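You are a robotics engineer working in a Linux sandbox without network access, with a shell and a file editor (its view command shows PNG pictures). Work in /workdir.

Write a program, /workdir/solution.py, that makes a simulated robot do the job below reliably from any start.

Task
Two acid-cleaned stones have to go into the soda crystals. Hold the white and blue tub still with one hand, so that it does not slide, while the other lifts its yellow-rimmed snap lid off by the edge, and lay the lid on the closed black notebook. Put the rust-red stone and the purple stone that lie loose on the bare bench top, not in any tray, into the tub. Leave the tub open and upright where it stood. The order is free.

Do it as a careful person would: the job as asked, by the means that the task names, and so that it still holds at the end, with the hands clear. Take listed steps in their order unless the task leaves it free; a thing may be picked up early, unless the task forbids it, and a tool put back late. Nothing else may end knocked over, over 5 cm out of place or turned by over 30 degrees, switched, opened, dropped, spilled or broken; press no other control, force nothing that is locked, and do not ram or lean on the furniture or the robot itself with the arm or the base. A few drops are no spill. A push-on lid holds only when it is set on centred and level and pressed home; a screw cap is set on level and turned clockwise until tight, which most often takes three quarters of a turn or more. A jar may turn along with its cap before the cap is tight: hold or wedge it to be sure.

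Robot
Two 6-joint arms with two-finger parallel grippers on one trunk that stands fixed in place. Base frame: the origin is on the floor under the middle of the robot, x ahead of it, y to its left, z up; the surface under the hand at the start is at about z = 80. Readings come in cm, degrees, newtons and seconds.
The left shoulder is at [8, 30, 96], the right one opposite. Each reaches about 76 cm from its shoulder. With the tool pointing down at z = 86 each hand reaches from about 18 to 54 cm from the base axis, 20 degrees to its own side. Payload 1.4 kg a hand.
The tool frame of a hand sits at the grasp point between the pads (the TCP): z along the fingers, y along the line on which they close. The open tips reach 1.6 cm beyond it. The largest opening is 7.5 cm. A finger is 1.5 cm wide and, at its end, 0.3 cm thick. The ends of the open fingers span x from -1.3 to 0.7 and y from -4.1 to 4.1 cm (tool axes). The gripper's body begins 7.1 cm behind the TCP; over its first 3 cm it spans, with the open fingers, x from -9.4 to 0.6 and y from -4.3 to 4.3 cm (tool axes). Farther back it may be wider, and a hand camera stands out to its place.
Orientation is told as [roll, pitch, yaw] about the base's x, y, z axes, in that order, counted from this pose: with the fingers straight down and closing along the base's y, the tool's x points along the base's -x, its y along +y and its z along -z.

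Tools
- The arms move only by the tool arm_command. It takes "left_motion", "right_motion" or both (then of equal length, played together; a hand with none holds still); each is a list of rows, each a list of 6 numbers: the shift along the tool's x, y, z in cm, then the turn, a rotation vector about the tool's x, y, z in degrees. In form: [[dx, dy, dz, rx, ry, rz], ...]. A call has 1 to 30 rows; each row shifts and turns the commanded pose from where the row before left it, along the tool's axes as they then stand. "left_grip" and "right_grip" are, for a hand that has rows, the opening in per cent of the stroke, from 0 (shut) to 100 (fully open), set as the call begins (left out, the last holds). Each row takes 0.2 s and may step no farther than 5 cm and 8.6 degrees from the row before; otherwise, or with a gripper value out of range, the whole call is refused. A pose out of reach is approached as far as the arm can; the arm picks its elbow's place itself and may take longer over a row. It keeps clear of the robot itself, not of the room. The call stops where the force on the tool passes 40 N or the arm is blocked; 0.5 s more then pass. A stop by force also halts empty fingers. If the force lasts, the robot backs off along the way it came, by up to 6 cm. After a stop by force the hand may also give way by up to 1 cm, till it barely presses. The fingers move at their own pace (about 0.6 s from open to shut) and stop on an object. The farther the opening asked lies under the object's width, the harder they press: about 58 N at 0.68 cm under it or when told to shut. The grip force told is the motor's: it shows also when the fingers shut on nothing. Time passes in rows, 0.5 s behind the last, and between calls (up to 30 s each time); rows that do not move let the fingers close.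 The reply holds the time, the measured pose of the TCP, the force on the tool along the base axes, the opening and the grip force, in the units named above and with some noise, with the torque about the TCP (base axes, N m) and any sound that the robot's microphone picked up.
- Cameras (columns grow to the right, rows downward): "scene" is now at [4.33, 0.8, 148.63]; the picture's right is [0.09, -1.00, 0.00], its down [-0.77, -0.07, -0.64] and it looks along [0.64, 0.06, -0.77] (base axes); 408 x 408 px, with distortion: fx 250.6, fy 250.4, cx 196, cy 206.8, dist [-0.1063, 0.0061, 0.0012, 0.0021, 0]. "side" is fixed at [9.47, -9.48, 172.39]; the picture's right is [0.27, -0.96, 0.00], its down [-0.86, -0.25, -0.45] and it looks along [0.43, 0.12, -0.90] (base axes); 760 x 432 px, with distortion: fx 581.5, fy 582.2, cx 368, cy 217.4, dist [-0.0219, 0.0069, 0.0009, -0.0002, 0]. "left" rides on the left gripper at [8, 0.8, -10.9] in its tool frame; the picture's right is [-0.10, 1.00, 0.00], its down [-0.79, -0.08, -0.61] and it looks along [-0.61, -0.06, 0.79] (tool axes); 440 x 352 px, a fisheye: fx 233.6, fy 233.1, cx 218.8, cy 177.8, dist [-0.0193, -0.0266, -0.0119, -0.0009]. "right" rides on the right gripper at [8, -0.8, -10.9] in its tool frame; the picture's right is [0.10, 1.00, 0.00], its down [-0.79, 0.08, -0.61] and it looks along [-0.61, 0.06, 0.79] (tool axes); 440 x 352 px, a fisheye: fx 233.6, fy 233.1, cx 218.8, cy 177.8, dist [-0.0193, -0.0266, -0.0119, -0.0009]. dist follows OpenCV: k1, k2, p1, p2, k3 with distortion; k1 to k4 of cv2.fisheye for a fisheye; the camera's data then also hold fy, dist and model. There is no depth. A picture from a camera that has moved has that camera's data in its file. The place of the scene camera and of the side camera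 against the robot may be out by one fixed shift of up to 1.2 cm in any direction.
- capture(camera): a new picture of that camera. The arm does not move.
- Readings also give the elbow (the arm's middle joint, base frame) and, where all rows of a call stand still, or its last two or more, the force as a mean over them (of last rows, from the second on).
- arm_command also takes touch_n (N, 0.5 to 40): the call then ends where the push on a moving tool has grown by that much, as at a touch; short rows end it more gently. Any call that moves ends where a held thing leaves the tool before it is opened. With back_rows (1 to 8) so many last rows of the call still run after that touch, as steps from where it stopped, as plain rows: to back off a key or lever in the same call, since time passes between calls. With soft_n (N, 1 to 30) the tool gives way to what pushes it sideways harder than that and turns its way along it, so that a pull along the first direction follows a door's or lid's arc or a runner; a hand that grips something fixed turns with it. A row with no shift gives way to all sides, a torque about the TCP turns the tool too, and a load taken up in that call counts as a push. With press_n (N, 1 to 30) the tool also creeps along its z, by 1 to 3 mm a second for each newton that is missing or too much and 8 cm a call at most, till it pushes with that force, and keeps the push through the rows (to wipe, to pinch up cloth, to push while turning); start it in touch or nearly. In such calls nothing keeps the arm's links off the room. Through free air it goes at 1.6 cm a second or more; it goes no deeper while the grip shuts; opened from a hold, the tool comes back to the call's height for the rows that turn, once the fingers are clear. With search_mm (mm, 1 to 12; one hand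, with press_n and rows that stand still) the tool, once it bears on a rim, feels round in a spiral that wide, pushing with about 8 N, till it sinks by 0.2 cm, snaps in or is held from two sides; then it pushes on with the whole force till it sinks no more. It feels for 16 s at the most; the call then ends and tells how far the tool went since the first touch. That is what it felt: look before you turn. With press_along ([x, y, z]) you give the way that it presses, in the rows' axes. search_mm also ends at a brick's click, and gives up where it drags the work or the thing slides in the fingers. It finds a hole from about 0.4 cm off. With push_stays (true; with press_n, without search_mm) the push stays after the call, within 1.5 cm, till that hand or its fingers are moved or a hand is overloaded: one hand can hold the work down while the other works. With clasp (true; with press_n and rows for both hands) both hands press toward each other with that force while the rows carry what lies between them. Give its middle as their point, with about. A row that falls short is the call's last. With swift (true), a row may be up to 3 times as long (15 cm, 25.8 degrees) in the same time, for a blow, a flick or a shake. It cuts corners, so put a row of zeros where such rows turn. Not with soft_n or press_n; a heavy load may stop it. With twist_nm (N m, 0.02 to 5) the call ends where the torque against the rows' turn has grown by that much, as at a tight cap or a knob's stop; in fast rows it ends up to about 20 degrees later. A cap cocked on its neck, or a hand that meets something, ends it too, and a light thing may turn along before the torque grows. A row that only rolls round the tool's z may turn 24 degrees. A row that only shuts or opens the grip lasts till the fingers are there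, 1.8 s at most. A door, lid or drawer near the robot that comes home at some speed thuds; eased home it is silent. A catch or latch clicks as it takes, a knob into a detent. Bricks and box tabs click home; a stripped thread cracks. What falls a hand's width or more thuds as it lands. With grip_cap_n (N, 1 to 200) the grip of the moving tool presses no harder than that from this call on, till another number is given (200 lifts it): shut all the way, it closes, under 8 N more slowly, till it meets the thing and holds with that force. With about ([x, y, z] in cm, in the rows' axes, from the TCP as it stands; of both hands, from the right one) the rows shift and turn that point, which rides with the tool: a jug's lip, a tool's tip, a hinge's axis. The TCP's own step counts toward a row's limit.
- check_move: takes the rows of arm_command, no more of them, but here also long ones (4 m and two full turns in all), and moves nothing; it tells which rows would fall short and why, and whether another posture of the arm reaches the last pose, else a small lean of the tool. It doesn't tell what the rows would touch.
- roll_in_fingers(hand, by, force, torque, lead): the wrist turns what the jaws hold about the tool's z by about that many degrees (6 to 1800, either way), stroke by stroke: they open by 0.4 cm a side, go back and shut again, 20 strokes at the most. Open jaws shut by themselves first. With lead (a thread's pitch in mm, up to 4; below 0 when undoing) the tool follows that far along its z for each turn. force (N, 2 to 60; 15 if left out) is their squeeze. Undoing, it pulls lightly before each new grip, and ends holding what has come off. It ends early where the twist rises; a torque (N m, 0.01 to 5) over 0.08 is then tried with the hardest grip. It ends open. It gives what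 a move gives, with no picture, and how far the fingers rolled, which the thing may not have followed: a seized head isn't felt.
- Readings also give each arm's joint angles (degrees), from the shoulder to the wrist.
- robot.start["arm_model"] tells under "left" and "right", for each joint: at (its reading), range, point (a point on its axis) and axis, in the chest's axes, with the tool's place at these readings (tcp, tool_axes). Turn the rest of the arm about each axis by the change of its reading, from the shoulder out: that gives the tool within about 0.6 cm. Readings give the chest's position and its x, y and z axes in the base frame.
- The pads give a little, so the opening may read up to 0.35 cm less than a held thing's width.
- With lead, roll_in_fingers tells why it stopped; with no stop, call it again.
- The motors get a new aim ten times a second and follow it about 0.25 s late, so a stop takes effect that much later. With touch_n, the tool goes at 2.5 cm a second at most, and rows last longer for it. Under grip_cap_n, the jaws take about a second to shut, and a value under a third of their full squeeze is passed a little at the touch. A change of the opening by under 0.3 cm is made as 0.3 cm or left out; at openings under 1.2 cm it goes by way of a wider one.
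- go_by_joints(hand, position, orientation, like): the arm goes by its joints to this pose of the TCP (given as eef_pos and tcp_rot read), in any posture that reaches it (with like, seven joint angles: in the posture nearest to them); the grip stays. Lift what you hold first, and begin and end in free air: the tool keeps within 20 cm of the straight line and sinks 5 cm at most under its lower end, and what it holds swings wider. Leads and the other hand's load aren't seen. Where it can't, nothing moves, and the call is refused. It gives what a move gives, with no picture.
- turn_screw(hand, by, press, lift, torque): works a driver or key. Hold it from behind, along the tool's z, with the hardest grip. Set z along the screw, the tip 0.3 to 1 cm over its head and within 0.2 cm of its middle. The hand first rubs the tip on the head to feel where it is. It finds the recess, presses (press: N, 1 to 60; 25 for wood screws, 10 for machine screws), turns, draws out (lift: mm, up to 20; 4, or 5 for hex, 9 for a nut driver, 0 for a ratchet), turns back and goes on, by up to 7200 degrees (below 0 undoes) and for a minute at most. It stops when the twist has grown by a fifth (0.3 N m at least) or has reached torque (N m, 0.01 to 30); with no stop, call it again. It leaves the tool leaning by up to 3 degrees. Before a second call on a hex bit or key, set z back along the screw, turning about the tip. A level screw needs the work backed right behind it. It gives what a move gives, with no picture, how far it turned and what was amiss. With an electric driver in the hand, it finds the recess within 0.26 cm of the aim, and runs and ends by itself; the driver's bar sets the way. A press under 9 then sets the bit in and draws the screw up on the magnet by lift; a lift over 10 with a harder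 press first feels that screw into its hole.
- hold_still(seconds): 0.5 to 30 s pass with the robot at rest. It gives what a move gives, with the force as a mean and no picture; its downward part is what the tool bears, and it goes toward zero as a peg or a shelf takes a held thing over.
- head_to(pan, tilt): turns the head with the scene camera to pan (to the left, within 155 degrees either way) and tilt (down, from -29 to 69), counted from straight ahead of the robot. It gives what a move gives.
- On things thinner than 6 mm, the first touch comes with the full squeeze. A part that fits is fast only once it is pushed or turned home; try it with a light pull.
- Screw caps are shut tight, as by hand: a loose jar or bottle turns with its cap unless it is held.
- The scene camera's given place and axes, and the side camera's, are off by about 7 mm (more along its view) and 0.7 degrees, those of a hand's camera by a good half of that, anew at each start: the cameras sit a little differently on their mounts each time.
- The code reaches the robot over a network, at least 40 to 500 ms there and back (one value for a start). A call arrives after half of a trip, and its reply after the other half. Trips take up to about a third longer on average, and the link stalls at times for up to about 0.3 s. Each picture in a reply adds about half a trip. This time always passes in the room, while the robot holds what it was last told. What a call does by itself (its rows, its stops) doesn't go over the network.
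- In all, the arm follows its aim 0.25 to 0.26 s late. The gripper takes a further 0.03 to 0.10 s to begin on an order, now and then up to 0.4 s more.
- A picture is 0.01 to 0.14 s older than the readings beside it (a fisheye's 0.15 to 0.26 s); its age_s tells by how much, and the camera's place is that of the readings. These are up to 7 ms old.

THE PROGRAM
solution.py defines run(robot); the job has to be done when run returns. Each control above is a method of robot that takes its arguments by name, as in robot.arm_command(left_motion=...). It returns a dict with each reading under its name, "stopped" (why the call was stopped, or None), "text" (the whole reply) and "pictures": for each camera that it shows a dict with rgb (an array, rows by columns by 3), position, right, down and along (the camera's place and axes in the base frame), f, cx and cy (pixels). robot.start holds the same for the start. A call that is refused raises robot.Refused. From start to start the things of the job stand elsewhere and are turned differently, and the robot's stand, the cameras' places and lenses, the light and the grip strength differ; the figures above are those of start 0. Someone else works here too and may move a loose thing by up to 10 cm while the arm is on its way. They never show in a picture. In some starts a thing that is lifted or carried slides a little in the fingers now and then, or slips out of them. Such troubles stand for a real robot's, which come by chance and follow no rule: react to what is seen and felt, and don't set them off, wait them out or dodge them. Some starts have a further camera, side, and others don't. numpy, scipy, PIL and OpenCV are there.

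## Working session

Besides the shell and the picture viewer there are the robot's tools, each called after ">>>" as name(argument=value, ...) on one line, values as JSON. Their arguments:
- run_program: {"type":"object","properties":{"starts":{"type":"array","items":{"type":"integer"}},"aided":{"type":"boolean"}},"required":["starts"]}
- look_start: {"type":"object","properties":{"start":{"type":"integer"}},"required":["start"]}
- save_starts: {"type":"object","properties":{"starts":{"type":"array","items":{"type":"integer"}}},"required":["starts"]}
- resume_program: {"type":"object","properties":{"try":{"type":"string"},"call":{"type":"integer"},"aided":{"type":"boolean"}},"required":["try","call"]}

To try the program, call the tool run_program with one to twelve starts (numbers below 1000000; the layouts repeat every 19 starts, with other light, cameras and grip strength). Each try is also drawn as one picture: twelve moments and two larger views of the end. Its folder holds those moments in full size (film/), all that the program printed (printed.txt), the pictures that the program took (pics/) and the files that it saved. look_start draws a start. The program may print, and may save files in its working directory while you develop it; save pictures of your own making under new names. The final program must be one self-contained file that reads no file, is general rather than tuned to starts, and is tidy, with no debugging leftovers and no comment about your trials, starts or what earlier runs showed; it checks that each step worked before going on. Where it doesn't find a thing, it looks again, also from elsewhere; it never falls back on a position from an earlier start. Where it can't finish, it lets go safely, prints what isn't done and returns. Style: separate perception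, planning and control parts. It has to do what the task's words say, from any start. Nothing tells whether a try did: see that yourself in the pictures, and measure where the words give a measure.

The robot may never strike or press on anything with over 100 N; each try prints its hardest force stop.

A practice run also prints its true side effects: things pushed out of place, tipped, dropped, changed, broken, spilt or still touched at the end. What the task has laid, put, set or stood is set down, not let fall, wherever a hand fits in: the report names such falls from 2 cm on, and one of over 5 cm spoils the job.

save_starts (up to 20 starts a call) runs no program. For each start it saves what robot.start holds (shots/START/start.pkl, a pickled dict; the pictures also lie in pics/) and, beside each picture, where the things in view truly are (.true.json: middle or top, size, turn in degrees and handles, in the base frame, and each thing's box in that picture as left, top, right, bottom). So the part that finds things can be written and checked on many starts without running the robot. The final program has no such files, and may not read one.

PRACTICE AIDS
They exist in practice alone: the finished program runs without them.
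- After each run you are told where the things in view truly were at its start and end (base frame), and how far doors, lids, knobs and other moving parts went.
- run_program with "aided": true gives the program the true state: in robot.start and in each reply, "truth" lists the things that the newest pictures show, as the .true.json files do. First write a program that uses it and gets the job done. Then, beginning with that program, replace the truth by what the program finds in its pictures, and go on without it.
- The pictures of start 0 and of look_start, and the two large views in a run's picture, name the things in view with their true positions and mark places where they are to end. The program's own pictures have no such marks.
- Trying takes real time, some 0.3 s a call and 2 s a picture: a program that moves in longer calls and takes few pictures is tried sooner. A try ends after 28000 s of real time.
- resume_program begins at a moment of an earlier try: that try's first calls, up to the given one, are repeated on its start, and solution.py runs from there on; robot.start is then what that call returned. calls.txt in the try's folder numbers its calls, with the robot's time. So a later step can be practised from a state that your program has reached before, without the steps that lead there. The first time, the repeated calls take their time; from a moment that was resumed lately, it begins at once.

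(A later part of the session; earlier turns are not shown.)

```bash
cd /workdir && cat src/c_* src/d_*
```

```text
def hull_mask(view, points, grow=0):
    """The pixels that the convex body spanned by points covers."""
    mask = np.zeros(view.rgb.shape[:2], np.uint8)
    pixels = view.project(points)
    pixels = pixels[pixels[:, 0] != -99.0]
    if len(pixels) >= 3:
        hull = cv2.convexHull(np.round(pixels).astype(np.int32))
        cv2.fillConvexPoly(mask, hull, 1)
        cv2.polylines(mask, [hull], True, 1, 2 * grow + 1)
    return mask > 0


def circle(radius, height=0.0, count=36):
    return radius * heading(np.linspace(0, 360, count, endpoint=False)) + UP * height


def finger_mask(view, tool, opening, load=None):
    """The pixels of a hand's camera that its own gripper covers, and the load spanned by points in tool axes."""
    parts = [[(x, y, z) for x in (-9.4, 0.8) for y in (-5.5, 0, 5.5) for z in (-6.3, -8)]]
    for side in (-1, 1):
        outline = [(0.7, 0.35, 1.6), (-0.9, 0.35, 1.6), (0.7, 2.5, -5.0), (-6.3, 0.5, -4.0), (-9.0, 0.5, -6.3), (0.7, 2.5, -6.5)]
        parts.append([(x, side * (opening / 2 + y), z) for x, thick, z in outline for y in (0, thick)])
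    if load is not None:
        parts.append(load)
    return np.any([hull_mask(view, tool.p + np.array(part) @ tool.R.T, 3) for part in parts], axis=0)


def tub_mask(view, foot, grow=0.0):
    return hull_mask(view, foot + np.vstack([circle(TUB_FOOT_R + grow), circle(LID_R + grow, LID_TOP)]), 1)


def camera_error(view, tool, opening):
    """How far a hand's camera sits from where it is said to, in tool axes, from its two fingertips."""
    tips = tool.p + np.array([(0.5, side * (opening / 2 + 0.15), 1.6) for side in (-1, 1)]) @ tool.R.T
    zoom, reach, found = 4, 30, []
    offsets = np.arange(-reach, reach, 1 / zoom)
    window = np.stack(np.meshgrid(offsets, offsets), -1)
    for expected in view.project(tips):
        grey = cv2.GaussianBlur(sample(view.rgb, expected + window).mean(-1), (0, 0), 0.5 * zoom)
        dark, light = np.percentile(grey, 2), np.median(grey[:reach])
        labels, _ = ndimage.label(grey < (dark + light) / 2)
        bottom = labels[-1][labels[-1] > 0]
        if light - dark < 40 or not len(bottom):
            return None
        rows, columns = np.nonzero(labels == np.bincount(bottom).argmax())
        if rows.min() == 0:
            return None
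        found.append(expected + [offsets[columns[rows < rows.min() + 2 * zoom]].mean(), offsets[rows.min()]])
    fit = least_squares(lambda error: (view.project(tips - tool.R @ error) - found).ravel(), np.zeros(3), diff_step=1e-3)
    return fit.x if np.linalg.norm(fit.x) < 3.0 and abs(fit.fun).max() < 1.5 else None


class TopView:
    """A picture laid onto a level plane; rows run along x, columns along y and so along the wood's grain."""

    def __init__(self, view, height, middle, reach, cell, hidden=None):
        x, y = (np.arange(m - r, m + r, cell) for m, r in zip(middle, reach))
        self.cell, self.eye = cell, view.p
        self.points = np.stack(np.meshgrid(x, y, [height], indexing="ij"), -1)[:, :, 0]
        pixels = view.project(self.points)
        self.valid = view.sees(pixels)
        if hidden is not None:
            self.valid &= sample(hidden.astype(np.float32), pixels) < 0.1
        self.rgb = sample(cv2.GaussianBlur(view.rgb, (0, 0), 0.6), pixels)
        logs = np.log(cv2.GaussianBlur(self.rgb, (0, 0), 1.3) + 4)
        self.light, self.green, self.blue = logs.mean(-1), logs[..., 1] - logs[..., 0], logs[..., 2] - logs[..., 1]
        reddish = self.valid & (self.green < -0.25)
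        self.wood_light = np.median(self.light[reddish]) if reddish.any() else 4.0
        pale = self.light > self.wood_light + 0.85
        self.foreign = self.valid & (pale | (self.green > -0.12) | (self.green > self.blue + 0.05))
        self.wood = self.valid & ~self.foreign

    def mean_within(self, values, outer, inner=-1.0):
        """At each cell, the mean of values over a disc or a ring round it."""
        steps = np.arange(-int(outer / self.cell), int(outer / self.cell) + 1) * self.cell
        distance = np.hypot(*np.meshgrid(steps, steps))
        kernel = ((distance <= outer) & (distance > inner)).astype(np.float32)
        return cv2.filter2D(values.astype(np.float32), -1, kernel / kernel.sum(), borderType=cv2.BORDER_CONSTANT)

    def peak(self, score):
        index = np.unravel_index(score.argmax(), score.shape)
        return self.points[index], score[index]

    def beside(self, values, usable, side):
        """At each cell, the median of the usable values a stone's width to one side; NaN where there are too few."""
        pad = int(7.5 / self.cell)
        values = np.pad(np.where(usable[..., None], values, np.inf), ((0, 0), (pad, pad), (0, 0)), constant_values=np.inf)
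        starts = pad + side * (np.linspace(2.8, 7.4, 11) / self.cell).astype(int)
        ranked = np.sort([values[:, start:start + usable.shape[1]] for start in starts], axis=0)
        count = np.isfinite(ranked).sum(0)
        return np.where(count >= 4, np.take_along_axis(ranked, count[None] // 2, 0)[0], np.nan)

    def off_grain(self, usable):
        """How far each cell stands out from the wood on both its sides, in units of the wood's own scatter."""
        tone, distances = np.stack([self.light, self.green, self.blue], -1), []
        for side in (-1, 1):
            rest = tone - self.beside(tone, usable, side)
            usual = usable & np.isfinite(rest[..., 0])
            distance = np.full(usable.shape, np.nan)
            for _ in range(3):
                if usual.sum() < 200:
                    break
                scatter = np.cov(rest[usual].T) + np.diag([0.04, 0.007, 0.007]) ** 2
                colour = np.einsum("ijk,kl,ijl->ij", rest[..., 1:], np.linalg.inv(scatter[1:, 1:]), rest[..., 1:])
                distance = np.sqrt(colour + np.maximum(rest[..., 0], 0) ** 2 / scatter[0, 0])
                usual &= (distance < 3) & (rest[..., 0] > -0.2)
            distances.append(distance)
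        return np.nan_to_num(np.fmin(*distances))


def work_area(view, height, hidden=None):
    return TopView(view, height, (55, 10), (28, 50), 0.25, hidden)


def find_lid(view, height):
    """The middle of the lid, lying level with its top at height; None if it isn't seen."""
    top = work_area(view, height)
    yellow = (top.blue < -0.45) & (top.green > -0.35) & (top.light > top.wood_light + 0.3)
    pale = (top.light > top.wood_light + 0.6) & (abs(top.blue) < 0.25)
    middle, score = top.peak(top.mean_within(yellow, 5.8, 5.1) * top.mean_within(pale, 3.5))
    return middle if score > 0.35 else None


def find_notebook(view, hidden, lid):
    """The frame of the black notebook, roughly, which the loose lid may partly cover; None if it isn't seen."""
    top = work_area(view, BENCH + NOTEBOOK_TOP, hidden)
    black = top.valid & (top.green > -0.2) & (abs(top.blue) < 0.17) & (top.light < top.wood_light + 0.75)
    if lid is not None:
        black = np.where(flat_distance(top.points, lid) < LID_R + 0.8, 0.8, black)
    best, reach = (None, 0.6), int(16 / top.cell)
    offsets = np.stack(np.meshgrid(*[np.arange(-reach, reach + 1) * top.cell] * 2, indexing="ij"), -1)
    for yaw in range(0, 180, 6):
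        beyond = (abs(offsets @ heading(np.array([yaw, yaw + 90]))[:, :2].T) - NOTEBOOK_HALF).max(-1)
        cover, margin = beyond < 0, (beyond > 0) & (beyond < 2)
        kernel = (cover / cover.sum() - margin / margin.sum()).astype(np.float32)
        place, score = top.peak(cv2.filter2D(black.astype(np.float32), -1, kernel, borderType=cv2.BORDER_CONSTANT))
        best = max(best, (upright(place, yaw), score), key=lambda item: item[1])
    return best[0]


Sighting = namedtuple("Sighting", "kind place score")


def stone_kind(top, place):
    """Which of the two stones lies at place; None if neither.

    Hues are taken against the wood's round it, which neither shade nor sheen changes."""
    distance = flat_distance(top.points, place)
    core, ring = top.valid & (distance < 1.8), top.wood & (distance > 3) & (distance < 6)
    if not ring.any():
        return None
    rgb = cv2.GaussianBlur(top.rgb, (0, 0), 0.3 / top.cell)
    wood, grey = np.median(rgb[ring], 0), rgb.mean(-1) + 4
    red = unit(wood - wood.mean())
    yellow, saturation = rgb @ unit(np.cross([1, 1, 1], red)) / grey, rgb @ red / grey
    low, middle, high = np.percentile(yellow[core], (15, 50, 85))
    saturation = np.median(saturation[core]) / np.median(saturation[ring])
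    if not 1.15 < np.percentile(grey[core], 95) / wood.mean() < 2.7:
        return None
    if low < (-0.055 if saturation > 0.12 else -0.1) and high > -0.17 and saturation < 0.62:
        return "purple stone"
    if middle > 0.02 and high > max(0.035, np.percentile(yellow[ring], 90)) and 0.55 < saturation < 1.35:
        return "rust-red stone"
    return None


def stone_middle(top, place, weight):
    """The middle of a stone from the near end of its patch; its clean top can look like the wood."""
    away = unit((place - top.eye) * [1, 1, 0])
    slope = flat_distance(place, top.eye) / (top.eye[2] - place[2])
    along = (top.points[weight > 0.5] - place) @ away
    #D LAST.setdefault('patch',[]).append((place,weight,np.percentile(along,[1,99]),np.hypot(STONE_R, slope * STONE_HEIGHT / 2)))
    return place + away * (np.percentile(along, 2) + 1.12 * np.hypot(STONE_R, slope * STONE_HEIGHT / 2))


def find_stones(top):
    """Things of a stone's size that lie on the bare bench, the clearest first."""
    labels, _ = ndimage.label(top.mean_within(top.foreign, 0.5) > 0.85)
    large = np.bincount(labels.ravel())[labels] * top.cell ** 2 > 22
    other = (labels > 0) & (large | (top.light > top.wood_light + 1.0))
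    usable = top.valid & (top.mean_within(other, 1.2) < 0.01)
    stony = np.clip((top.off_grain(usable) - 2.2) / 2.5, 0, 1) * usable
    score = top.mean_within(stony, 1.5) - 1.5 * top.mean_within(stony, 4.2, 3.2)
    bare = top.mean_within(top.wood, 5.5, 3.0) / np.maximum(top.mean_within(top.valid, 5.5, 3.0), 0.3)
    score *= np.clip((bare - 0.45) / 0.25, 0, 1)
    patches, _ = ndimage.label(ndimage.binary_opening(stony > 0.5, iterations=int(0.5 / top.cell)))
    sightings = []
    for _ in range(8):
        place, value = top.peak(score)
        if value < 0.55:
            break
        score[flat_distance(top.points, place) < 3.8] = 0
        votes = np.bincount(patches[flat_distance(top.points, place) < 1.5], minlength=2)
        patch = stony * (patches == 1 + votes[1:].argmax())
        weight = patch * (flat_distance(top.points, place) < 3.2)
        if weight.sum() * top.cell ** 2 < 7:
            continue
        for _ in range(3):
            place = np.tensordot(weight, top.points, 2) / weight.sum()
            weight = patch * (flat_distance(top.points, place) < 3.2)
        sightings.append(Sighting(stone_kind(top, place), stone_middle(top, place, weight), value))
    return sightings


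def find_clutter(top):
    """Upright cylinders (x, y, radius, height) round all that stands on the bench; what is large is taken as tall."""
    front = top.points[np.argmax(top.wood.sum(1) > 0.5 * top.valid.sum(1)), 0, 0]
    solid = ndimage.binary_opening(top.mean_within(top.foreign & (top.points[..., 0] > front + 1.5), 0.8) > 0.5, iterations=2)
    labels, _ = ndimage.label(solid)
    height = np.where(np.bincount(labels.ravel())[labels] * top.cell ** 2 > 120, 8.5, 3.0)
    cylinders = np.dstack([top.points[..., :2], np.full(solid.shape, 0.5), height])
    return cylinders[::4, ::4][solid[::4, ::4]]


Edges = namedtuple("Edges", "points along outward tone thin")
Fit = namedtuple("Fit", "pose share")
YELLOW, RED, BRIGHT, DARK, GREY = range(5)


def tub_edges(eye, state):
    """The edges of the "shut", "ajar" or "open" tub that are seen from eye, all in the tub's frame."""
    radial = circle(1.0, count=72)
    distance, parts = np.hypot(*eye[:2]), []

    def add(points, along, outward, tone, seen, thin=False, under_lid=False):
        if under_lid and state != "open" and eye[2] > LID_BOTTOM:
            share = (LID_BOTTOM - 0.25 - points[:, 2:]) / (eye[2] - points[:, 2:])
            seen = seen & (flat_distance(points + (eye - points) * share, np.zeros(2)) > LID_R)
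        vectors = [np.broadcast_to(v, points.shape)[seen] for v in (points, along, outward)]
        parts.append(vectors + [np.full(seen.sum(), tone), np.full(seen.sum(), thin)])

    def ring(radius, height, outward, tone, facing=(-9, 9), **options):
        cosine = (radial @ eye - radius) / distance
        add(radial * radius + UP * height, np.cross(UP, radial), outward, tone,
            (cosine > facing[0]) & (cosine < facing[1]), **options)

    if state == "shut":
        ring(LID_R, LID_BOTTOM, -UP, YELLOW, (0.15, 9))
        if eye[2] > LID_TOP:
            ring(LID_R - 0.04, LID_TOP, radial, YELLOW, (-9, 0))
        else:
            ring(LID_R - 0.04, LID_TOP, UP, YELLOW, (0.15, 9))
        if eye[2] - LID_TOP > 0.3 * distance:
            ring(4.88, 10.92, -radial, YELLOW)
            ring(4.26, 10.92, radial, RED)
    if state == "open":
        ring(TUB_RIM_R, TUB_HEIGHT, radial, BRIGHT, (-9, 0))
        ring(TUB_RIM_R - 0.08, TUB_HEIGHT, radial, DARK, (0.15, 9), thin=True)
    ring(wall_radius(STRIPE_HEIGHT), STRIPE_HEIGHT, UP, RED, (0.2, 9), thin=True, under_lid=True)
    ring(TUB_FOOT_R, 0.0, -UP, BRIGHT, (0.2, 9), under_lid=True)
    if wall_radius(eye[2]) < 0.9 * distance:
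        heights = np.linspace(1, 8.5, 12)[:, None]
        for side in (-1, 1):
            out = heading(azimuth_of(eye) + side * np.degrees(np.arccos(wall_radius(eye[2]) / distance)))
            add(out * wall_radius(heights) + UP * heights, UP + 0.05 * out, out, BRIGHT, np.ones(12, bool), under_lid=True)
    return Edges(*(np.concatenate(column) for column in zip(*parts)))


def notebook_edges(eye):
    """The notebook's outline as seen from eye, in its own frame."""
    points, along, outward = [], [], []
    for index, out in enumerate(heading(np.arange(0, 360, 90))):
        half, length = NOTEBOOK_HALF[index % 2], NOTEBOOK_HALF[1 - index % 2]
        for step in np.arange(1 - length, length - 0.9, 0.6):
            points.append(out * half + np.cross(UP, out) * step + UP * NOTEBOOK_TOP * (eye @ out < half))
            along.append(np.cross(UP, out))
            outward.append(out)
    return Edges(np.array(points), np.array(along), np.array(outward), np.full(len(points), GREY), np.zeros(len(points), bool))


class EdgeFinder:
    """Finds the pose of an upright thing by fitting its edges to one picture."""

    def __init__(self, view, model, hidden=None):
        self.view, self.model = view, model
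        red, green, blue = np.moveaxis(view.rgb, -1, 0)
        self.tones = [green - blue, red.copy(), blue.copy(), -green, blue - red]
        self.hidden = np.zeros(red.shape, np.float32) if hidden is None else hidden.astype(np.float32)

    def edges(self, pose):
        """The edges in view, and for each point its pixel and the directions along and across the edge there."""
        edges = self.model((self.view.p - pose.p) @ pose.R)
        at, ahead, outside = (self.view.project(pose.p + (edges.points + 0.05 * step) @ pose.R.T)
                              for step in (0, edges.along, edges.outward))
        along = (ahead - at) / (np.linalg.norm(ahead - at, axis=1, keepdims=True) + 1e-9)
        across = along[:, ::-1] * [-1, 1]
        return edges, at, along, across * np.sign(((outside - at) * across).sum(1, keepdims=True))

    def shown(self, pixels, border=3):
        return self.view.sees(pixels, border) & (sample(self.hidden, pixels) < 0.1)

    def guesses(self, near, reach, heights):
        """Near itself, and the shifts of it within reach whose outline matches best."""
        edges, _, _, across = self.edges(near)
        width = 0.4 * self.view.focal[0] / np.linalg.norm(near.p - self.view.p)
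        steps = np.arange(-reach, reach + 0.1, 0.6)
        places = near.p + np.stack(np.meshgrid(steps, steps, heights), -1).reshape(-1, 3)
        score = np.zeros(len(places))
        for tone in (YELLOW, BRIGHT, GREY):
            chosen = np.flatnonzero(edges.tone == tone)[::2]
            if len(chosen):
                image = cv2.GaussianBlur(self.tones[tone], (0, 0), 0.7 * width)
                pixels = self.view.project(places[:, None] + edges.points[chosen] @ near.R.T)
                inner, outer = (sample(image, pixels + side * width * across[chosen]) for side in (-1, 1))
                score += (np.clip(inner - outer, -20, 40) * self.shown(pixels, width + 2)).sum(1)
        yield near
        for _ in range(4):
            place = places[score.argmax()]
            score[np.linalg.norm(places - place, axis=1) < 2.5] = -np.inf
            yield Pose(place, near.R)

    def match(self, pose, width):
        """Model points, the edge pixels found within width of them, their normals, and how many were sought."""
        edges, at, along, across = self.edges(pose)
        steps = np.arange(-width - 2, width + 2.1, 0.5)
        lines = at[:, None] + steps[:, None] * across[:, None]
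        profile = np.zeros(lines.shape[:2])
        for tone in set(edges.tone):
            mine = edges.tone == tone
            profile[mine] = np.mean([sample(self.tones[tone], lines[mine] + side * along[mine, None]) for side in (-1, 0, 1)], 0)
        before, middle, after = profile[:, :-8], profile[:, 4:-4], profile[:, 8:]
        groove = np.where(np.minimum(before, after) > middle, (before + after) / 2, np.minimum(before, after)) - middle
        strength = np.where(edges.thin[:, None], groove, profile[:, 2:-6] - profile[:, 6:-2])
        best = np.clip(strength.argmax(1), 1, strength.shape[1] - 2)
        a, b, c = (strength[np.arange(len(best)), best + k] for k in (-1, 0, 1))
        offset = steps[best + 4] + 0.5 * np.clip(0.5 * (a - c) / np.minimum(a - 2 * b + c, -1e-6), -1, 1)
        found = at + offset[:, None] * across
        good = self.shown(at) & self.shown(found) & (b > 7) & (b >= a) & (b >= c)
        return edges.points[good], found[good], across[good], max(self.shown(at).sum(), 0.6 * len(at))

    def fit(self, guess, free):
        """The pose next to guess, and the share of edges that agree; the first free ones of 3 shifts and 3 turns vary."""
        def changed(change):
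            change = np.r_[change, np.zeros(6 - free)]
            return Pose(guess.p + change[:3], turn(change[3:]) @ guess.R)

        def misses(change):
            pose = changed(change)
            return np.r_[((self.view.project(pose.p + points @ pose.R.T) - found) * across).sum(1), 5 * pose.R[:2, 2]]

        change = np.zeros(free)
        for width in (8, 5, 3, 2, 2):
            points, found, across, sought = self.match(changed(change), width)
            if len(points) < 15:
                return Fit(guess, 0.0)
            change = least_squares(misses, change, loss="cauchy", f_scale=max(0.5, width / 4), max_nfev=25).x
        pose = changed(change)
        return Fit(pose, (abs(misses(change)[:-2]) < 1).sum() / sought * (pose.R[2, 2] > np.cos(np.radians(10))))

    def search(self, near, reach, free=5):
        """The best fit within reach of near. A middling one is tried again from poses round it."""
        guesses = self.guesses(near, reach, [-2.0, 0.0, 2.0] if free > 2 else [0.0])
        best = max((self.fit(guess, free) for guess in guesses), key=lambda fit: fit.share)
        for change in np.vstack([np.eye(3), -np.eye(3)]) if free > 3 else []:
            if best.share < 0.9:
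                R = turn(0.06 * change * [1, 1, 0]) @ best.pose.R
                guess = Pose(best.pose.p + 9 * (best.pose.R - R)[:, 2] + change * UP, R)
                best = max(best, self.fit(guess, free), key=lambda fit: fit.share)
        return best


def find_tub(view, state, near, reach, hidden=None, free=5, least=0.5):
    """The tub's frame, within reach of the pose near; None if it isn't seen."""
    fit = EdgeFinder(view, lambda eye: tub_edges(eye, state), hidden).search(near, reach, free)
    #D LAST['share']=fit.share
    return fit.pose if fit.share > least else None


def fit_notebook(view, near, reach, hidden):
    """The notebook's frame, within reach of the pose near; None if it isn't seen."""
    fit = EdgeFinder(view, notebook_edges, hidden).search(near, reach, 6)
    #D LAST['share']=fit.share
    return fit.pose if fit.share > 0.45 else None


Scene = namedtuple("Scene", "foot covered lid notebook stones clutter")


def find_standing_tub(view, last_foot):
    """The tub's foot, and whether the lid lies on it."""
    lid = find_lid(view, BENCH + LID_TOP)
    tub = None if lid is None else find_tub(view, "shut", upright(lid), 1.2, free=2, least=0.56)
    if tub is not None:
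        return tub.p, True
    tub = None if last_foot is None else find_tub(view, "open", upright(last_foot), 12, free=2, least=0.4)
    if tub is None:
        raise Trouble("the tub isn't seen")
    return tub.p, False


def read_scene(view, last_foot):
    """All that the head camera tells about the bench; lid is the loose lid's middle, or None."""
    foot, covered = find_standing_tub(view, last_foot)
    hidden = tub_mask(view, foot, 0.2)
    lid = None if covered else find_lid(view, BENCH + NOTEBOOK_TOP + LID_TOP - LID_BOTTOM)
    notebook = find_notebook(view, hidden, lid)
    if notebook is None:
        raise Trouble("the notebook isn't seen")
    corners = np.array(list(product((-1, 1), (-1, 1), (0, 1)))) * np.r_[np.add(NOTEBOOK_HALF, 1), 2.5]
    hidden = hidden | hull_mask(view, notebook.p + corners @ notebook.R.T)
    top = work_area(view, BENCH + STONE_HEIGHT / 2, hidden)
    return Scene(foot, covered, lid, notebook, find_stones(top), find_clutter(top))


def lid_on_notebook(scene):
    return scene.lid is not None and (abs((scene.lid - scene.notebook.p) @ scene.notebook.R)[:2] < np.subtract(NOTEBOOK_HALF, 4)).all()
```

```bash
cd /workdir && cat src/f_* src/g_*
```

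```text
# ======================================================================================
# Planning
# ======================================================================================

class Kinematics:
    """One arm's chain of six joints."""

    STIFFNESS = np.array([80.0, 80.0, 80.0, 10.0, 10.0, 10.0])  # N m per radian

    def __init__(self, model, chest):
        self.used = [i for i, axis in enumerate(model["axis"]) if np.linalg.norm(axis) > 0.5]
        self.zero = np.array(model["at"])[self.used]
        self.limits = np.array(model["range"])[self.used]
        self.points = np.array(model["point"])[self.used] + chest
        self.axes = np.array([unit(model["axis"][i]) for i in self.used])
        self.tool = Pose(np.array(model["tcp"]) + chest,
                         Rotation.from_matrix(np.array(model["tool_axes"]).T).as_matrix())

    def chain(self, q):
        """The tool's pose, and a point and the axis of each joint."""
        R, shift, points, axes = np.eye(3), np.zeros(3), [], []
        for point, axis, angle in zip(self.points, self.axes, np.radians(q - self.zero)):
            points.append(R @ point + shift)
            axes.append(R @ axis)
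            R = R @ turn(axis * angle)
            shift = points[-1] - R @ point
        return Pose(R @ self.tool.p + shift, R @ self.tool.R), np.array(points), np.array(axes)

    def forward(self, q):
        return self.chain(q)[0]

    def refine(self, goal, q, margin):
        """Joint angles next to q that come closest to goal, and the remaining error."""
        error = np.inf
        for _ in range(40):
            pose, points, axes = self.chain(q)
            miss = np.r_[goal.p - pose.p, 20 * turn_vector(goal.R @ pose.R.T)]
            last, error = error, np.linalg.norm(miss)
            if error < 0.02 or abs(last - error) < 0.002:
                break
            jacobian = np.vstack([np.cross(axes, pose.p - points).T, 20 * axes.T])
            step = np.degrees(np.linalg.solve(jacobian.T @ jacobian + np.eye(6), jacobian.T @ miss))
            q = np.clip(q + step * min(1, 20 / abs(step).max()), self.limits[:, 0] + margin, self.limits[:, 1] - margin)
        return q, error

    def solve(self, goal, near=None, margin=3.0):
        """Joint angles that reach goal, or None."""
        guesses = [] if near is None else [near]
        for guess in guesses + [np.array([0.0, 30, 100, 0, 90, 0])]:
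            q, error = self.refine(goal, guess, margin)
            if error < 0.1:
                return q
        return None

    def loaded(self, q, force, ahead):
        """The joint aim with which the soft arm, held at q, presses with force along a line through the TCP plus ahead."""
        pose, points, axes = self.chain(q)
        return q + np.degrees(np.cross(axes, (pose.p + ahead - points) / 100) @ force / self.STIFFNESS)

    def play(self, pose):
        """How far friction lets each joint lag behind its aim; the shoulder's grows with the reach."""
        return np.array([0.15, flat_distance(pose.p, self.points[0]) / 80, 0.35, 0.4, 0.25, 0.2])

    def leading(self, pose, q, lag):
        """The aim that leads the tool at pose, with joint angles q, by lag."""
        return placed(pose, within(self.forward(q), self.forward(q + lag)))

    def reaches(self, poses):
        q = None
        for pose in poses:
            q = self.solve(pose, q)
            if q is None:
                return False
        return True

    def can_press(self, pose, force, ahead):
        """Whether the aim for that press lies within the joints' ranges and leaves the elbow bent."""
        q = self.solve(pose)
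        aimed = None if q is None else self.loaded(q, force, ahead)
        return q is not None and (aimed > self.limits[:, 0]).all() and (aimed < self.limits[:, 1]).all() and aimed[2] > 42

    def bearing(self, place):
        return azimuth_of(place - self.points[0])


def pose_gap(start, end):
    """The length of a move, with two degrees counted as one cm."""
    return max(np.linalg.norm(end.p - start.p), np.degrees(np.linalg.norm(turn_vector(start.R.T @ end.R))) / 2)


def straight_path(start, end, pace):
    twist, count = turn_vector(start.R.T @ end.R), int(pose_gap(start, end) / pace) + 1
    return [Pose(start.p + share * (end.p - start.p), start.R @ turn(share * twist)) for share in np.arange(1, count + 1) / count]


def joint_path(kinematics, start, end, count):
    return [kinematics.forward(q) for q in np.linspace(start, end, count + 1)]


def paced_joint_path(kinematics, start, end, pace):
    fine = joint_path(kinematics, start, end, 12)
    return joint_path(kinematics, start, end, int(12 * max(map(pose_gap, fine, fine[1:])) / pace) + 1)[1:]


def rows_along(poses):
    """Rows for arm_command that lead from the first pose through the others."""
    steps = [within(start, end) for start, end in zip(poses, poses[1:])]
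    return [[float(a) for a in np.r_[step.p, np.degrees(turn_vector(step.R))]] for step in steps]


def ready_pose(side, roll=0.0):
    """Raised, out of the head camera's way, with the fingers standing against the far wall."""
    sign = 1 if side == "left" else -1
    return Pose(np.array([47.0, 36.0 * sign, 114.0]), aim(8 * sign, 15, roll))



def hand_points(opening):
    """Points on the gripper and its camera, in tool axes."""
    points = []
    for side in (-1, 1):
        for z in (1.6, 0.8, 0.0, -1.0, -2.0, -3.0, -3.6, -4.2, -4.8, -5.5):
            for x, thick in zip(np.linspace(0.7, z - 2.4, 4), np.linspace(np.interp(z, (-5.3, -1.2, 1.6), (2.2, 0.6, 0.3)), 0.4, 4)):
                points.append((x, side * (opening / 2 + thick), z))
    points += [(x, y, z) for x in (-9.4, -6, -3, 0.6) for y in (-4.5, 0, 4.5) for z in (-6.5, -10, -14)]
    points += [(x, y, z) for x in (3.5, 6.5, 9.6) for y in (-2, 2) for z in (-9.3, -12.5)]
    return np.array(points)


def clearance(pose, opening, cylinders):
    """The least distance between the hand and upright cylinders (x, y, radius, height)."""
    cylinders = cylinders[flat_distance(cylinders, pose.p) < 25]
    points = (pose.p + hand_points(opening) @ pose.R.T)[:, None]
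    beside = flat_distance(points, cylinders) - cylinders[:, 2]
    above = points[..., 2] - BENCH - cylinders[:, 3]
    inside = np.minimum(np.maximum(beside, above), 0)
    return (np.hypot(np.maximum(beside, 0), np.maximum(above, 0)) + inside).min(initial=99.0)


def cylinder(place, radius, height):
    return np.array([[place[0], place[1], radius, height]])


def shifted(cylinders, by):
    return cylinders + np.r_[by[:2], 0, 0]


# Poses at the tub are given in its own frame: the origin under its middle, z along its axis.
# Phi is the azimuth of a place on its wall.

def brace_pose(azimuth, gap=0.0, dip=24.0):
    """The open fingers as a V round the wall, just clear of the lid's skirt."""
    height = LID_BOTTOM - 0.1 - 0.6 * np.tan(np.radians(45 + dip))
    distance = np.sqrt(wall_radius(height) ** 2 - (FULL_OPENING / 2) ** 2) + 0.34 + gap
    R = aim(azimuth, dip)
    return Pose(UP * height - heading(azimuth) * distance - R @ [-0.9, 0, 1.6], R)


def brace_lookout(azimuth):
    return Pose(UP * 17 - heading(azimuth) * 15, aim(azimuth, 40))


def thumb_tip(pose, opening):
    """The corner of the lower fingertip that bears on the wall."""
    return pose.p + pose.R @ [0.7, -np.sign(pose.R[2, 1]) * (opening / 2 + 0.3), 1.6]


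def thumb_pose(phi, slant, dip, gap=0.0, height=8.8):
    """The shut fingers, one above the other, with a corner at the wall under the skirt.

    They are rolled so that the upper one, as they open, rises just clear of the wall into the skirt."""
    rolled = [aim(phi - 180 + slant, dip, roll) for roll in np.arange(-120, -60, 0.5)]
    R = min(rolled, key=lambda R: abs(np.sign(R[2, 1]) * R[:, 1] @ heading(phi) - np.sin(np.radians(7.0))))
    return Pose(heading(phi) * (wall_radius(height) + gap) + UP * height - thumb_tip(Pose(np.zeros(3), R), 0.0), R)


def thumb_seated(thumb, pose, opening):
    """Whether the fingertip, at pose in the tub's frame, bears on the wall at the place meant."""
    tip = thumb_tip(pose, opening)
    return abs(azimuth_of(tip) - thumb.phi) < 9 and 7.9 < tip[2] < 9.6


def thumb_lookout(thumb):
    azimuth = thumb.phi - 180 + thumb.slant
    return Pose(UP * 17 - heading(azimuth - 10) * 14, aim(azimuth, 24, -90))


def pinch_pose(phi, dip, radius, height):
    """The fingers, one above the other, with the middle between their tips at radius and height."""
    R = aim(phi - 175, dip, -90)
    return Pose(heading(phi) * radius + UP * height - 1.6 * R[:, 2], R)


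Thumb = namedtuple("Thumb", "phi slant dip")
Pinch = namedtuple("Pinch", "phi dip")
OpeningPlan = namedtuple("OpeningPlan", "brace thumb pinch")


def plan_opening(left, right, left_foot, right_foot, clutter):
    """From where the right hand braces the tub, and where the left one pries and then pinches the lid.

    Each arm has its own reading of the tub's foot; the clutter is given from the foot."""
    def fits(pose, opening, more):
        return (clearance(moved(pose, BENCH * UP), opening, clutter) > 1.0
                and left.reaches([moved(other, left_foot) for other in [pose] + more]))

    @cache
    def pries(thumb):
        pose = thumb_pose(*thumb)
        return (fits(pose, 2.0, [thumb_pose(*thumb, 3.0), thumb_lookout(thumb)])
                and left.can_press(moved(pose, left_foot), -24 * heading(thumb.phi), np.zeros(3)))

    @cache
    def pinches(pinch):
        return fits(pinch_pose(*pinch, 5.5, 11), 2.6, [pinch_pose(*pinch, 9, 11), pinch_pose(*pinch, 9, 16)])

    @cache
    def braces(azimuth):
        return (right.reaches([moved(pose, right_foot) for pose in (brace_pose(azimuth, 4), brace_lookout(azimuth))])
                and right.can_press(moved(brace_pose(azimuth), right_foot), 24 * heading(azimuth), 5.7 * heading(azimuth)))

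    for slack, slant, dip, phi in product((12, 20, 32), (30, 45, 55), (8, 12, 16, 20), (92, 84, 100, 76, 68)):
        brace = next(filter(braces, range(phi, phi - slack - 1, -4)), None)
        if brace is not None and pries(Thumb(phi, slant, dip)):
            options = (Pinch(phi + more, pinch_dip) for pinch_dip in (8, 12, 16, 20) for more in (16, 8, 24, 0, 32, 40))
            pinch = next(filter(pinches, options), None)
            if pinch:
                return OpeningPlan(brace, Thumb(phi, slant, dip), pinch)
    raise Trouble("the tub stands where the two hands can't take it between them")


def lay_pose(azimuth, height):
    """In the notebook's levelled frame: the TCP at height over the cover, the lid sloping down from it over the middle."""
    return Pose(UP * (NOTEBOOK_TOP + height) - LID_AHEAD * np.cos(np.radians(30)) * heading(azimuth), aim(azimuth, 30, -90))


def plan_lay(left, notebook, clutter):
    """The azimuth from which the left hand lays the lid down with most room."""
    def merit(azimuth):
        return min(clearance(moved(lay_pose(azimuth, 2), notebook.p), 2.4, clutter), 3) - abs(azimuth + 45) / 60

    for azimuth in sorted(range(-75, 16, 15), key=merit, reverse=True):
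        if left.reaches([moved(lay_pose(azimuth, height), notebook.p) for height in (2, 8, 18)]):
            return azimuth
    raise Trouble("the notebook lies out of the left hand's reach")


def grasp_pose(stone, R):
    """The open fingers round a stone with this middle, their tips just above the bench."""
    tcp = stone - R @ HELD_STONE
    tcp[2] = stone[2] - STONE_HEIGHT / 2 + 0.1 - (R @ [0.7, 0, 1.6])[2]
    return Pose(tcp, R)


def lookout(place, R, height, back):
    """Above a place and short of it by back, or by as much as keeps it well inside the hand camera's picture.

    The higher the hand, the flatter it has to be held."""
    azimuth, dip = azimuth_of(R[:, 2]), np.degrees(np.arcsin(-R[2, 2]))
    dip = min(dip, 55) if height > 10 else dip
    eye = aim(0, dip) @ HAND_CAMERA
    back = max(back, (height + eye[2]) / np.tan(np.radians(dip - 9)) + eye[0])
    return Pose(place + UP * height - heading(azimuth) * back, aim(azimuth, dip))


def stone_lookouts(stone, R):
    return [lookout(stone, R, 15, 6), lookout(stone, R, 7, 3)]


Grasp = namedtuple("Grasp", "merit R opening")


def plan_grasp(arm, stone, obstacles, tried=()):
    """How to take a stone with most room for the hand, unlike the tool axes tried; None if it is out of reach."""
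    options = []
    for dip, offset, opening in product((68, 60, 52, 46, 41, 37), range(-70, 71, 10), (FULL_OPENING, 6.5)):
        R = aim(arm.bearing(stone) + offset, dip)
        grasp = grasp_pose(stone, R)
        path = [grasp, moved(grasp, 3 * UP), stone_lookouts(stone, R)[1]]
        room = min(clearance(pose, opening, obstacles) for pose in path)
        cost = (68 - dip) / 16 + max(44 - dip, 0) / 5 + abs(offset) / 70 + (FULL_OPENING - opening)
        cost += 2 * sum(np.linalg.norm(turn_vector(R.T @ other)) < 0.4 for other in tried)
        options.append(Grasp(2 * min(room, 2.5) + 5 * min(room - 0.5, 0) - cost, R, opening))
    for option in sorted(options, key=lambda option: -option.merit):
        beyond = grasp_pose(stone + 1.3 * unit(stone - arm.points[0]) - 1.5 * UP, option.R)
        if arm.reaches([beyond, moved(beyond, 5 * UP)] + stone_lookouts(stone, option.R)):
            return option
    return None


Release = namedtuple("Release", "height pose")


def tub_lookout(R):
    return lookout(7 * UP, R, 10.5, 8)


def plan_release(arm, foot, opening, lowest):
    """Where in the tub to let go of a stone: as low as the wall allows. None if the arm can't get inside."""
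    azimuth = arm.bearing(foot)
    spots = np.array([heading(azimuth) * ahead + UP * height
                      for height in np.arange(lowest, TUB_HEIGHT - STONE_HEIGHT / 2, 0.1) for ahead in np.arange(-1, 1.7, 0.2)])
    options = []
    for dip in (72, 66, 61, 56, 52, 48, 44, 40, 35):
        R = aim(azimuth, dip)
        points = spots[:, None] + (hand_points(opening + RELEASE_GAP) - HELD_STONE) @ R.T
        radius, above = np.hypot(points[..., 0], points[..., 1]), np.maximum(points[..., 2] - TUB_HEIGHT, 0)
        inside = np.maximum(wall_radius(points[..., 2] - above) - 0.15 - radius, 0)
        room = np.hypot(above, np.where(radius < 8, inside, radius - 8)).min(1)
        if room.max() > 0.5:
            spot = spots[np.where(room > 0.5, spots[:, 2] - room, np.inf).argmin()]
            options.append(Release(spot[2], Pose(spot - R @ HELD_STONE, R)))
    for option in sorted(options, key=lambda option: option.height):
        beyond = moved(option.pose, foot + heading(azimuth))
        if arm.reaches([beyond, over_rim(beyond, foot), moved(tub_lookout(beyond.R), foot)]):
            return option
    return None


def over_rim(pose, foot=np.zeros(3)):
    return Pose(np.r_[pose.p[:2], foot[2] + TUB_HEIGHT + 3.6], pose.R)


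def search_lookouts(arms, foot):
    """Pairs of an arm and a pose from which its camera sees a part of the bench, first the part behind the tub."""
    for spot in [foot + 13 * heading(azimuth_of(foot))] + [np.array([x, y, BENCH]) for y in (-12, 12, 36, -36) for x in (44, 62)]:
        for arm in sorted(arms, key=lambda arm: flat_distance(spot, arm.kinematics.points[0])):
            pose = lookout(spot, aim(arm.kinematics.bearing(spot), 55), 20, 13)
            if arm.kinematics.reaches([pose]):
                yield arm, spot, pose
                break


def plan_handover(giver, taker, near, obstacles):
    """A free place on the bench at which one arm can leave a stone for the other, and the giver's axes there."""
    places = [np.array([x, y, near[2]]) for x in range(44, 62, 3) for y in range(-21, 25, 3)]
    for free in (12, 8):
        for place in sorted(places, key=lambda place: flat_distance(place, near) + flat_distance(place, taker.points[0]) * 1.5):
            if (flat_distance(obstacles, place) - obstacles[:, 2]).min() > free:
                plans = [plan_grasp(arm, place, obstacles) for arm in (giver, taker)]
                if all(plans) and min(plan.merit for plan in plans) > 3:
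                    return place, plans[0].R
    raise Trouble("there is no free place that both hands reach")
```

```bash
cd /workdir && cat src/h_*
```

```text
# ======================================================================================
# Control
# ======================================================================================

STILL = [0.0] * 6
FAST, CAREFUL, SLOW = 3.3, 1.5, 0.5  # cm a row
THINNEST = {"lid": 0.3, **dict.fromkeys(STONES, 1.8)}
OUTLINES = {"lid": [(x, y, z + LID_AHEAD) for x, z, _ in circle(LID_R + 1, count=12) for y in (-1, 1)],
            **dict.fromkeys(STONES, list(product((-3, 3), (-2.5, 2.5), (-1.5, 3))))}


class Link:
    """The robot with its newest readings."""

    def __init__(self, robot):
        self.robot, self.readings = robot, robot.start
        self.sounds = ""

    def call(self, control, **arguments):
        try:
            reply = getattr(self.robot, control)(**arguments)
        except self.robot.Refused as refusal:
            raise Trouble(f"{control} was refused: {refusal}") from refusal
        if "left_eef_pos" in reply:
            self.readings = reply
        self.sounds += " ".join(line for line in reply["text"].splitlines() if line.startswith("heard"))
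        return reply

    def picture(self, camera):
        return self.call("capture", camera=camera)["pictures"][camera]


class Arm:
    def __init__(self, link, side):
        self.link, self.side = link, side
        start = link.robot.start
        self.kinematics = Kinematics(start["arm_model"][side], np.array(start["chest position"]))
        self.camera_error, self.lag = np.zeros(3), np.zeros(6)
        self.load = None

    @property
    def pose(self):
        readings = self.link.readings
        R = Rotation.from_euler("xyz", readings[f"{self.side}_tcp_rot"], degrees=True).as_matrix()
        return Pose(np.array(readings[f"{self.side}_eef_pos"], float), R @ np.diag([-1.0, 1.0, -1.0]))

    @property
    def joints(self):
        return np.array(self.link.readings[f"{self.side}_joint angles"], float)[self.kinematics.used]

    @property
    def opening(self):
        return self.link.readings[f"{self.side}_gripper_width"]

    def play(self, rows, opening=None, **options):
        if opening is not None:
            options[f"{self.side}_grip"] = float(np.clip(100 * opening / FULL_OPENING, 0, 100))
        for first in range(0, len(rows), 30):
            reply = self.link.call("arm_command", **{f"{self.side}_motion": rows[first:first + 30]}, **options)
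            if reply["stopped"]:
                raise Trouble(f"the {self.side} arm {reply['stopped']}")

    def grip(self, opening, **options):
        self.play([STILL] * 5, opening, **options)

    def take(self, name):
        self.grip(0.0)
        self.load = name

    def check_load(self):
        if self.load and self.opening < THINNEST[self.load]:
            name, self.load = self.load, None
            raise Trouble(f"the {self.side} hand has lost the {name}")

    def let_go(self, opening):
        self.check_load()
        self.load = None
        self.grip(opening)

    def trace(self, path, opening=None):
        """Lead the hand along a path of poses, taking up each joint's play where it turns back."""
        arm = self.kinematics
        q = arm.refine(self.pose, self.joints, 0)[0]
        aims = [arm.leading(self.pose, q, self.lag)]
        for pose in path:
            before, q = q, arm.refine(pose, q, 0)[0]
            self.lag = np.clip(self.lag + 6 * (q - before), -arm.play(pose), arm.play(pose))
            aims += straight_path(aims[-1], arm.leading(pose, q, self.lag), 4.0)
        self.play(rows_along(aims), opening)

    def line(self, goal, pace=CAREFUL, opening=None):
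        self.trace(straight_path(self.pose, goal, pace), opening)

    def shift(self, by, pace=CAREFUL, opening=None):
        self.line(moved(self.pose, by), pace, opening)

    def swing(self, goal, pace=FAST, opening=None):
        """Go to goal by the joints; for changes of posture in free air."""
        q = self.kinematics.solve(goal, self.joints)
        if q is None:
            raise Trouble(f"the {self.side} arm can't reach {np.round(goal.p)}")
        #D low=[(P.p+hand_points(7.5)@P.R.T)[:,2].min() for P in map(self.kinematics.forward,np.linspace(self.joints,q,15))]
        #D if min(low)<min(low[0],low[-1])-1 and min(low)<95: D('SWING SAGS',np.array([low[0],min(low),low[-1]]))
        self.trace(paced_joint_path(self.kinematics, self.joints, q, pace), opening)

    def settle(self, goal, within_cm=0.25):
        """Go the last bit to goal against the joints' friction."""
        for _ in range(3):
            self.line(goal, SLOW)
            if np.linalg.norm(self.pose.p - goal.p) < within_cm:
                break

    def touch_down(self, most):
        """Lower the hand in steps till it stays behind, and ease off again; the height of its tips at the touch."""
        step, heights = 0.6, [self.pose.p[2]]
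        for count in range(1, int(most / step) + 3):
            self.shift(-step * UP, SLOW)
            heights.append(self.pose.p[2])
            if count > 1 and heights[-3] - heights[-1] < 0.25:
                tips = (self.pose.p + self.pose.R @ [0.7, 0, 1.6])[2]
                #D D('touch',tips,-np.diff(heights),np.round(self.link.readings[self.side+'_ft_force']))
                self.shift((count * step - heights[0] + heights[-1]) * UP, SLOW)
                return tips
        raise Trouble(f"the {self.side} hand doesn't find the bench")

    def withdraw(self):
        """Draw the fingers back out of whatever they are at, and rise."""
        pose = self.pose
        if pose.p[2] < BENCH + 16:
            self.shift(-4 * pose.R[:, 2])
            rise = max(BENCH + 17 - self.pose.p[2], 0)
            self.shift(rise * (UP - 0.2 * heading(azimuth_of(pose.R[:, 2]))), FAST)

    def retire(self):
        if np.linalg.norm(self.pose.p - ready_pose(self.side).p) > 5:
            self.withdraw()
            self.swing(ready_pose(self.side, -90 if self.load == "lid" else 0), CAREFUL if self.load else FAST)

    def look(self):
        """A picture from the hand at rest, and the part of it that the hand and its load cover."""
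        self.play([STILL])
        self.check_load()
        view = View(self.link.picture(self.side), self.pose.R @ self.camera_error)
        return view, finger_mask(view, self.pose, self.opening, OUTLINES.get(self.load))

    def calibrate(self):
        error = camera_error(self.look()[0], self.pose, self.opening)
        #D D('camera error',self.side,error)
        if error is not None:
            self.camera_error = self.camera_error + error

    def see_tub(self, state, near, reach=2.4):
        """The tub's frame as this arm's readings place it."""
        view, hidden = self.look()
        tub = find_tub(view, state, near, reach, hidden)
        #D D(self.side,state,LAST['share'],*([] if tub is None else ['foot',tub.p,'tilt',np.degrees(tub.R[:2,2]),'tcp',within(tub,self.pose).p]))
        if tub is None:
            raise Trouble(f"the {self.side} hand doesn't see the tub where it stood")
        return levelled(tub)

    def servo(self, state, tub, goal, within_cm, opening=None):
        """Bring the hand to a pose in the tub's frame, looking after each move; the tub's frame as last seen."""
        for _ in range(3):
            self.line(placed(tub, goal), opening=opening)
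            tub = self.see_tub(state, tub)
            if np.linalg.norm(within(tub, self.pose).p - goal.p) < within_cm:
                break
        return tub


class Clamp:
    """The two soft arms pressing the tub between them, from where they stand."""

    def __init__(self, left, right, left_push, right_push):
        self.link, self.arms = left.link, (left, right)
        self.rest = [arm.joints for arm in self.arms]
        self.aims = [arm.joints + arm.lag for arm in self.arms]
        self.pushes = (left_push, right_push - 0.1 * UP)
        self.lines = (1.5 * left.pose.R[:, 2], 5.7 * right_push)
        left.lag = right.lag = np.zeros(6)

    def press(self, force):
        aims = [arm.kinematics.loaded(q, force * push, line)
                for arm, q, push, line in zip(self.arms, self.rest, self.pushes, self.lines)]
        motions = {f"{arm.side}_motion": rows_along(joint_path(arm.kinematics, old, new, 4)) + [STILL] * 2
                   for arm, old, new in zip(self.arms, self.aims, aims)}
        self.aims = aims
        stopped = self.link.call("arm_command", **motions)["stopped"]
        if stopped:
            raise Trouble(f"pressing the tub {stopped}")
```

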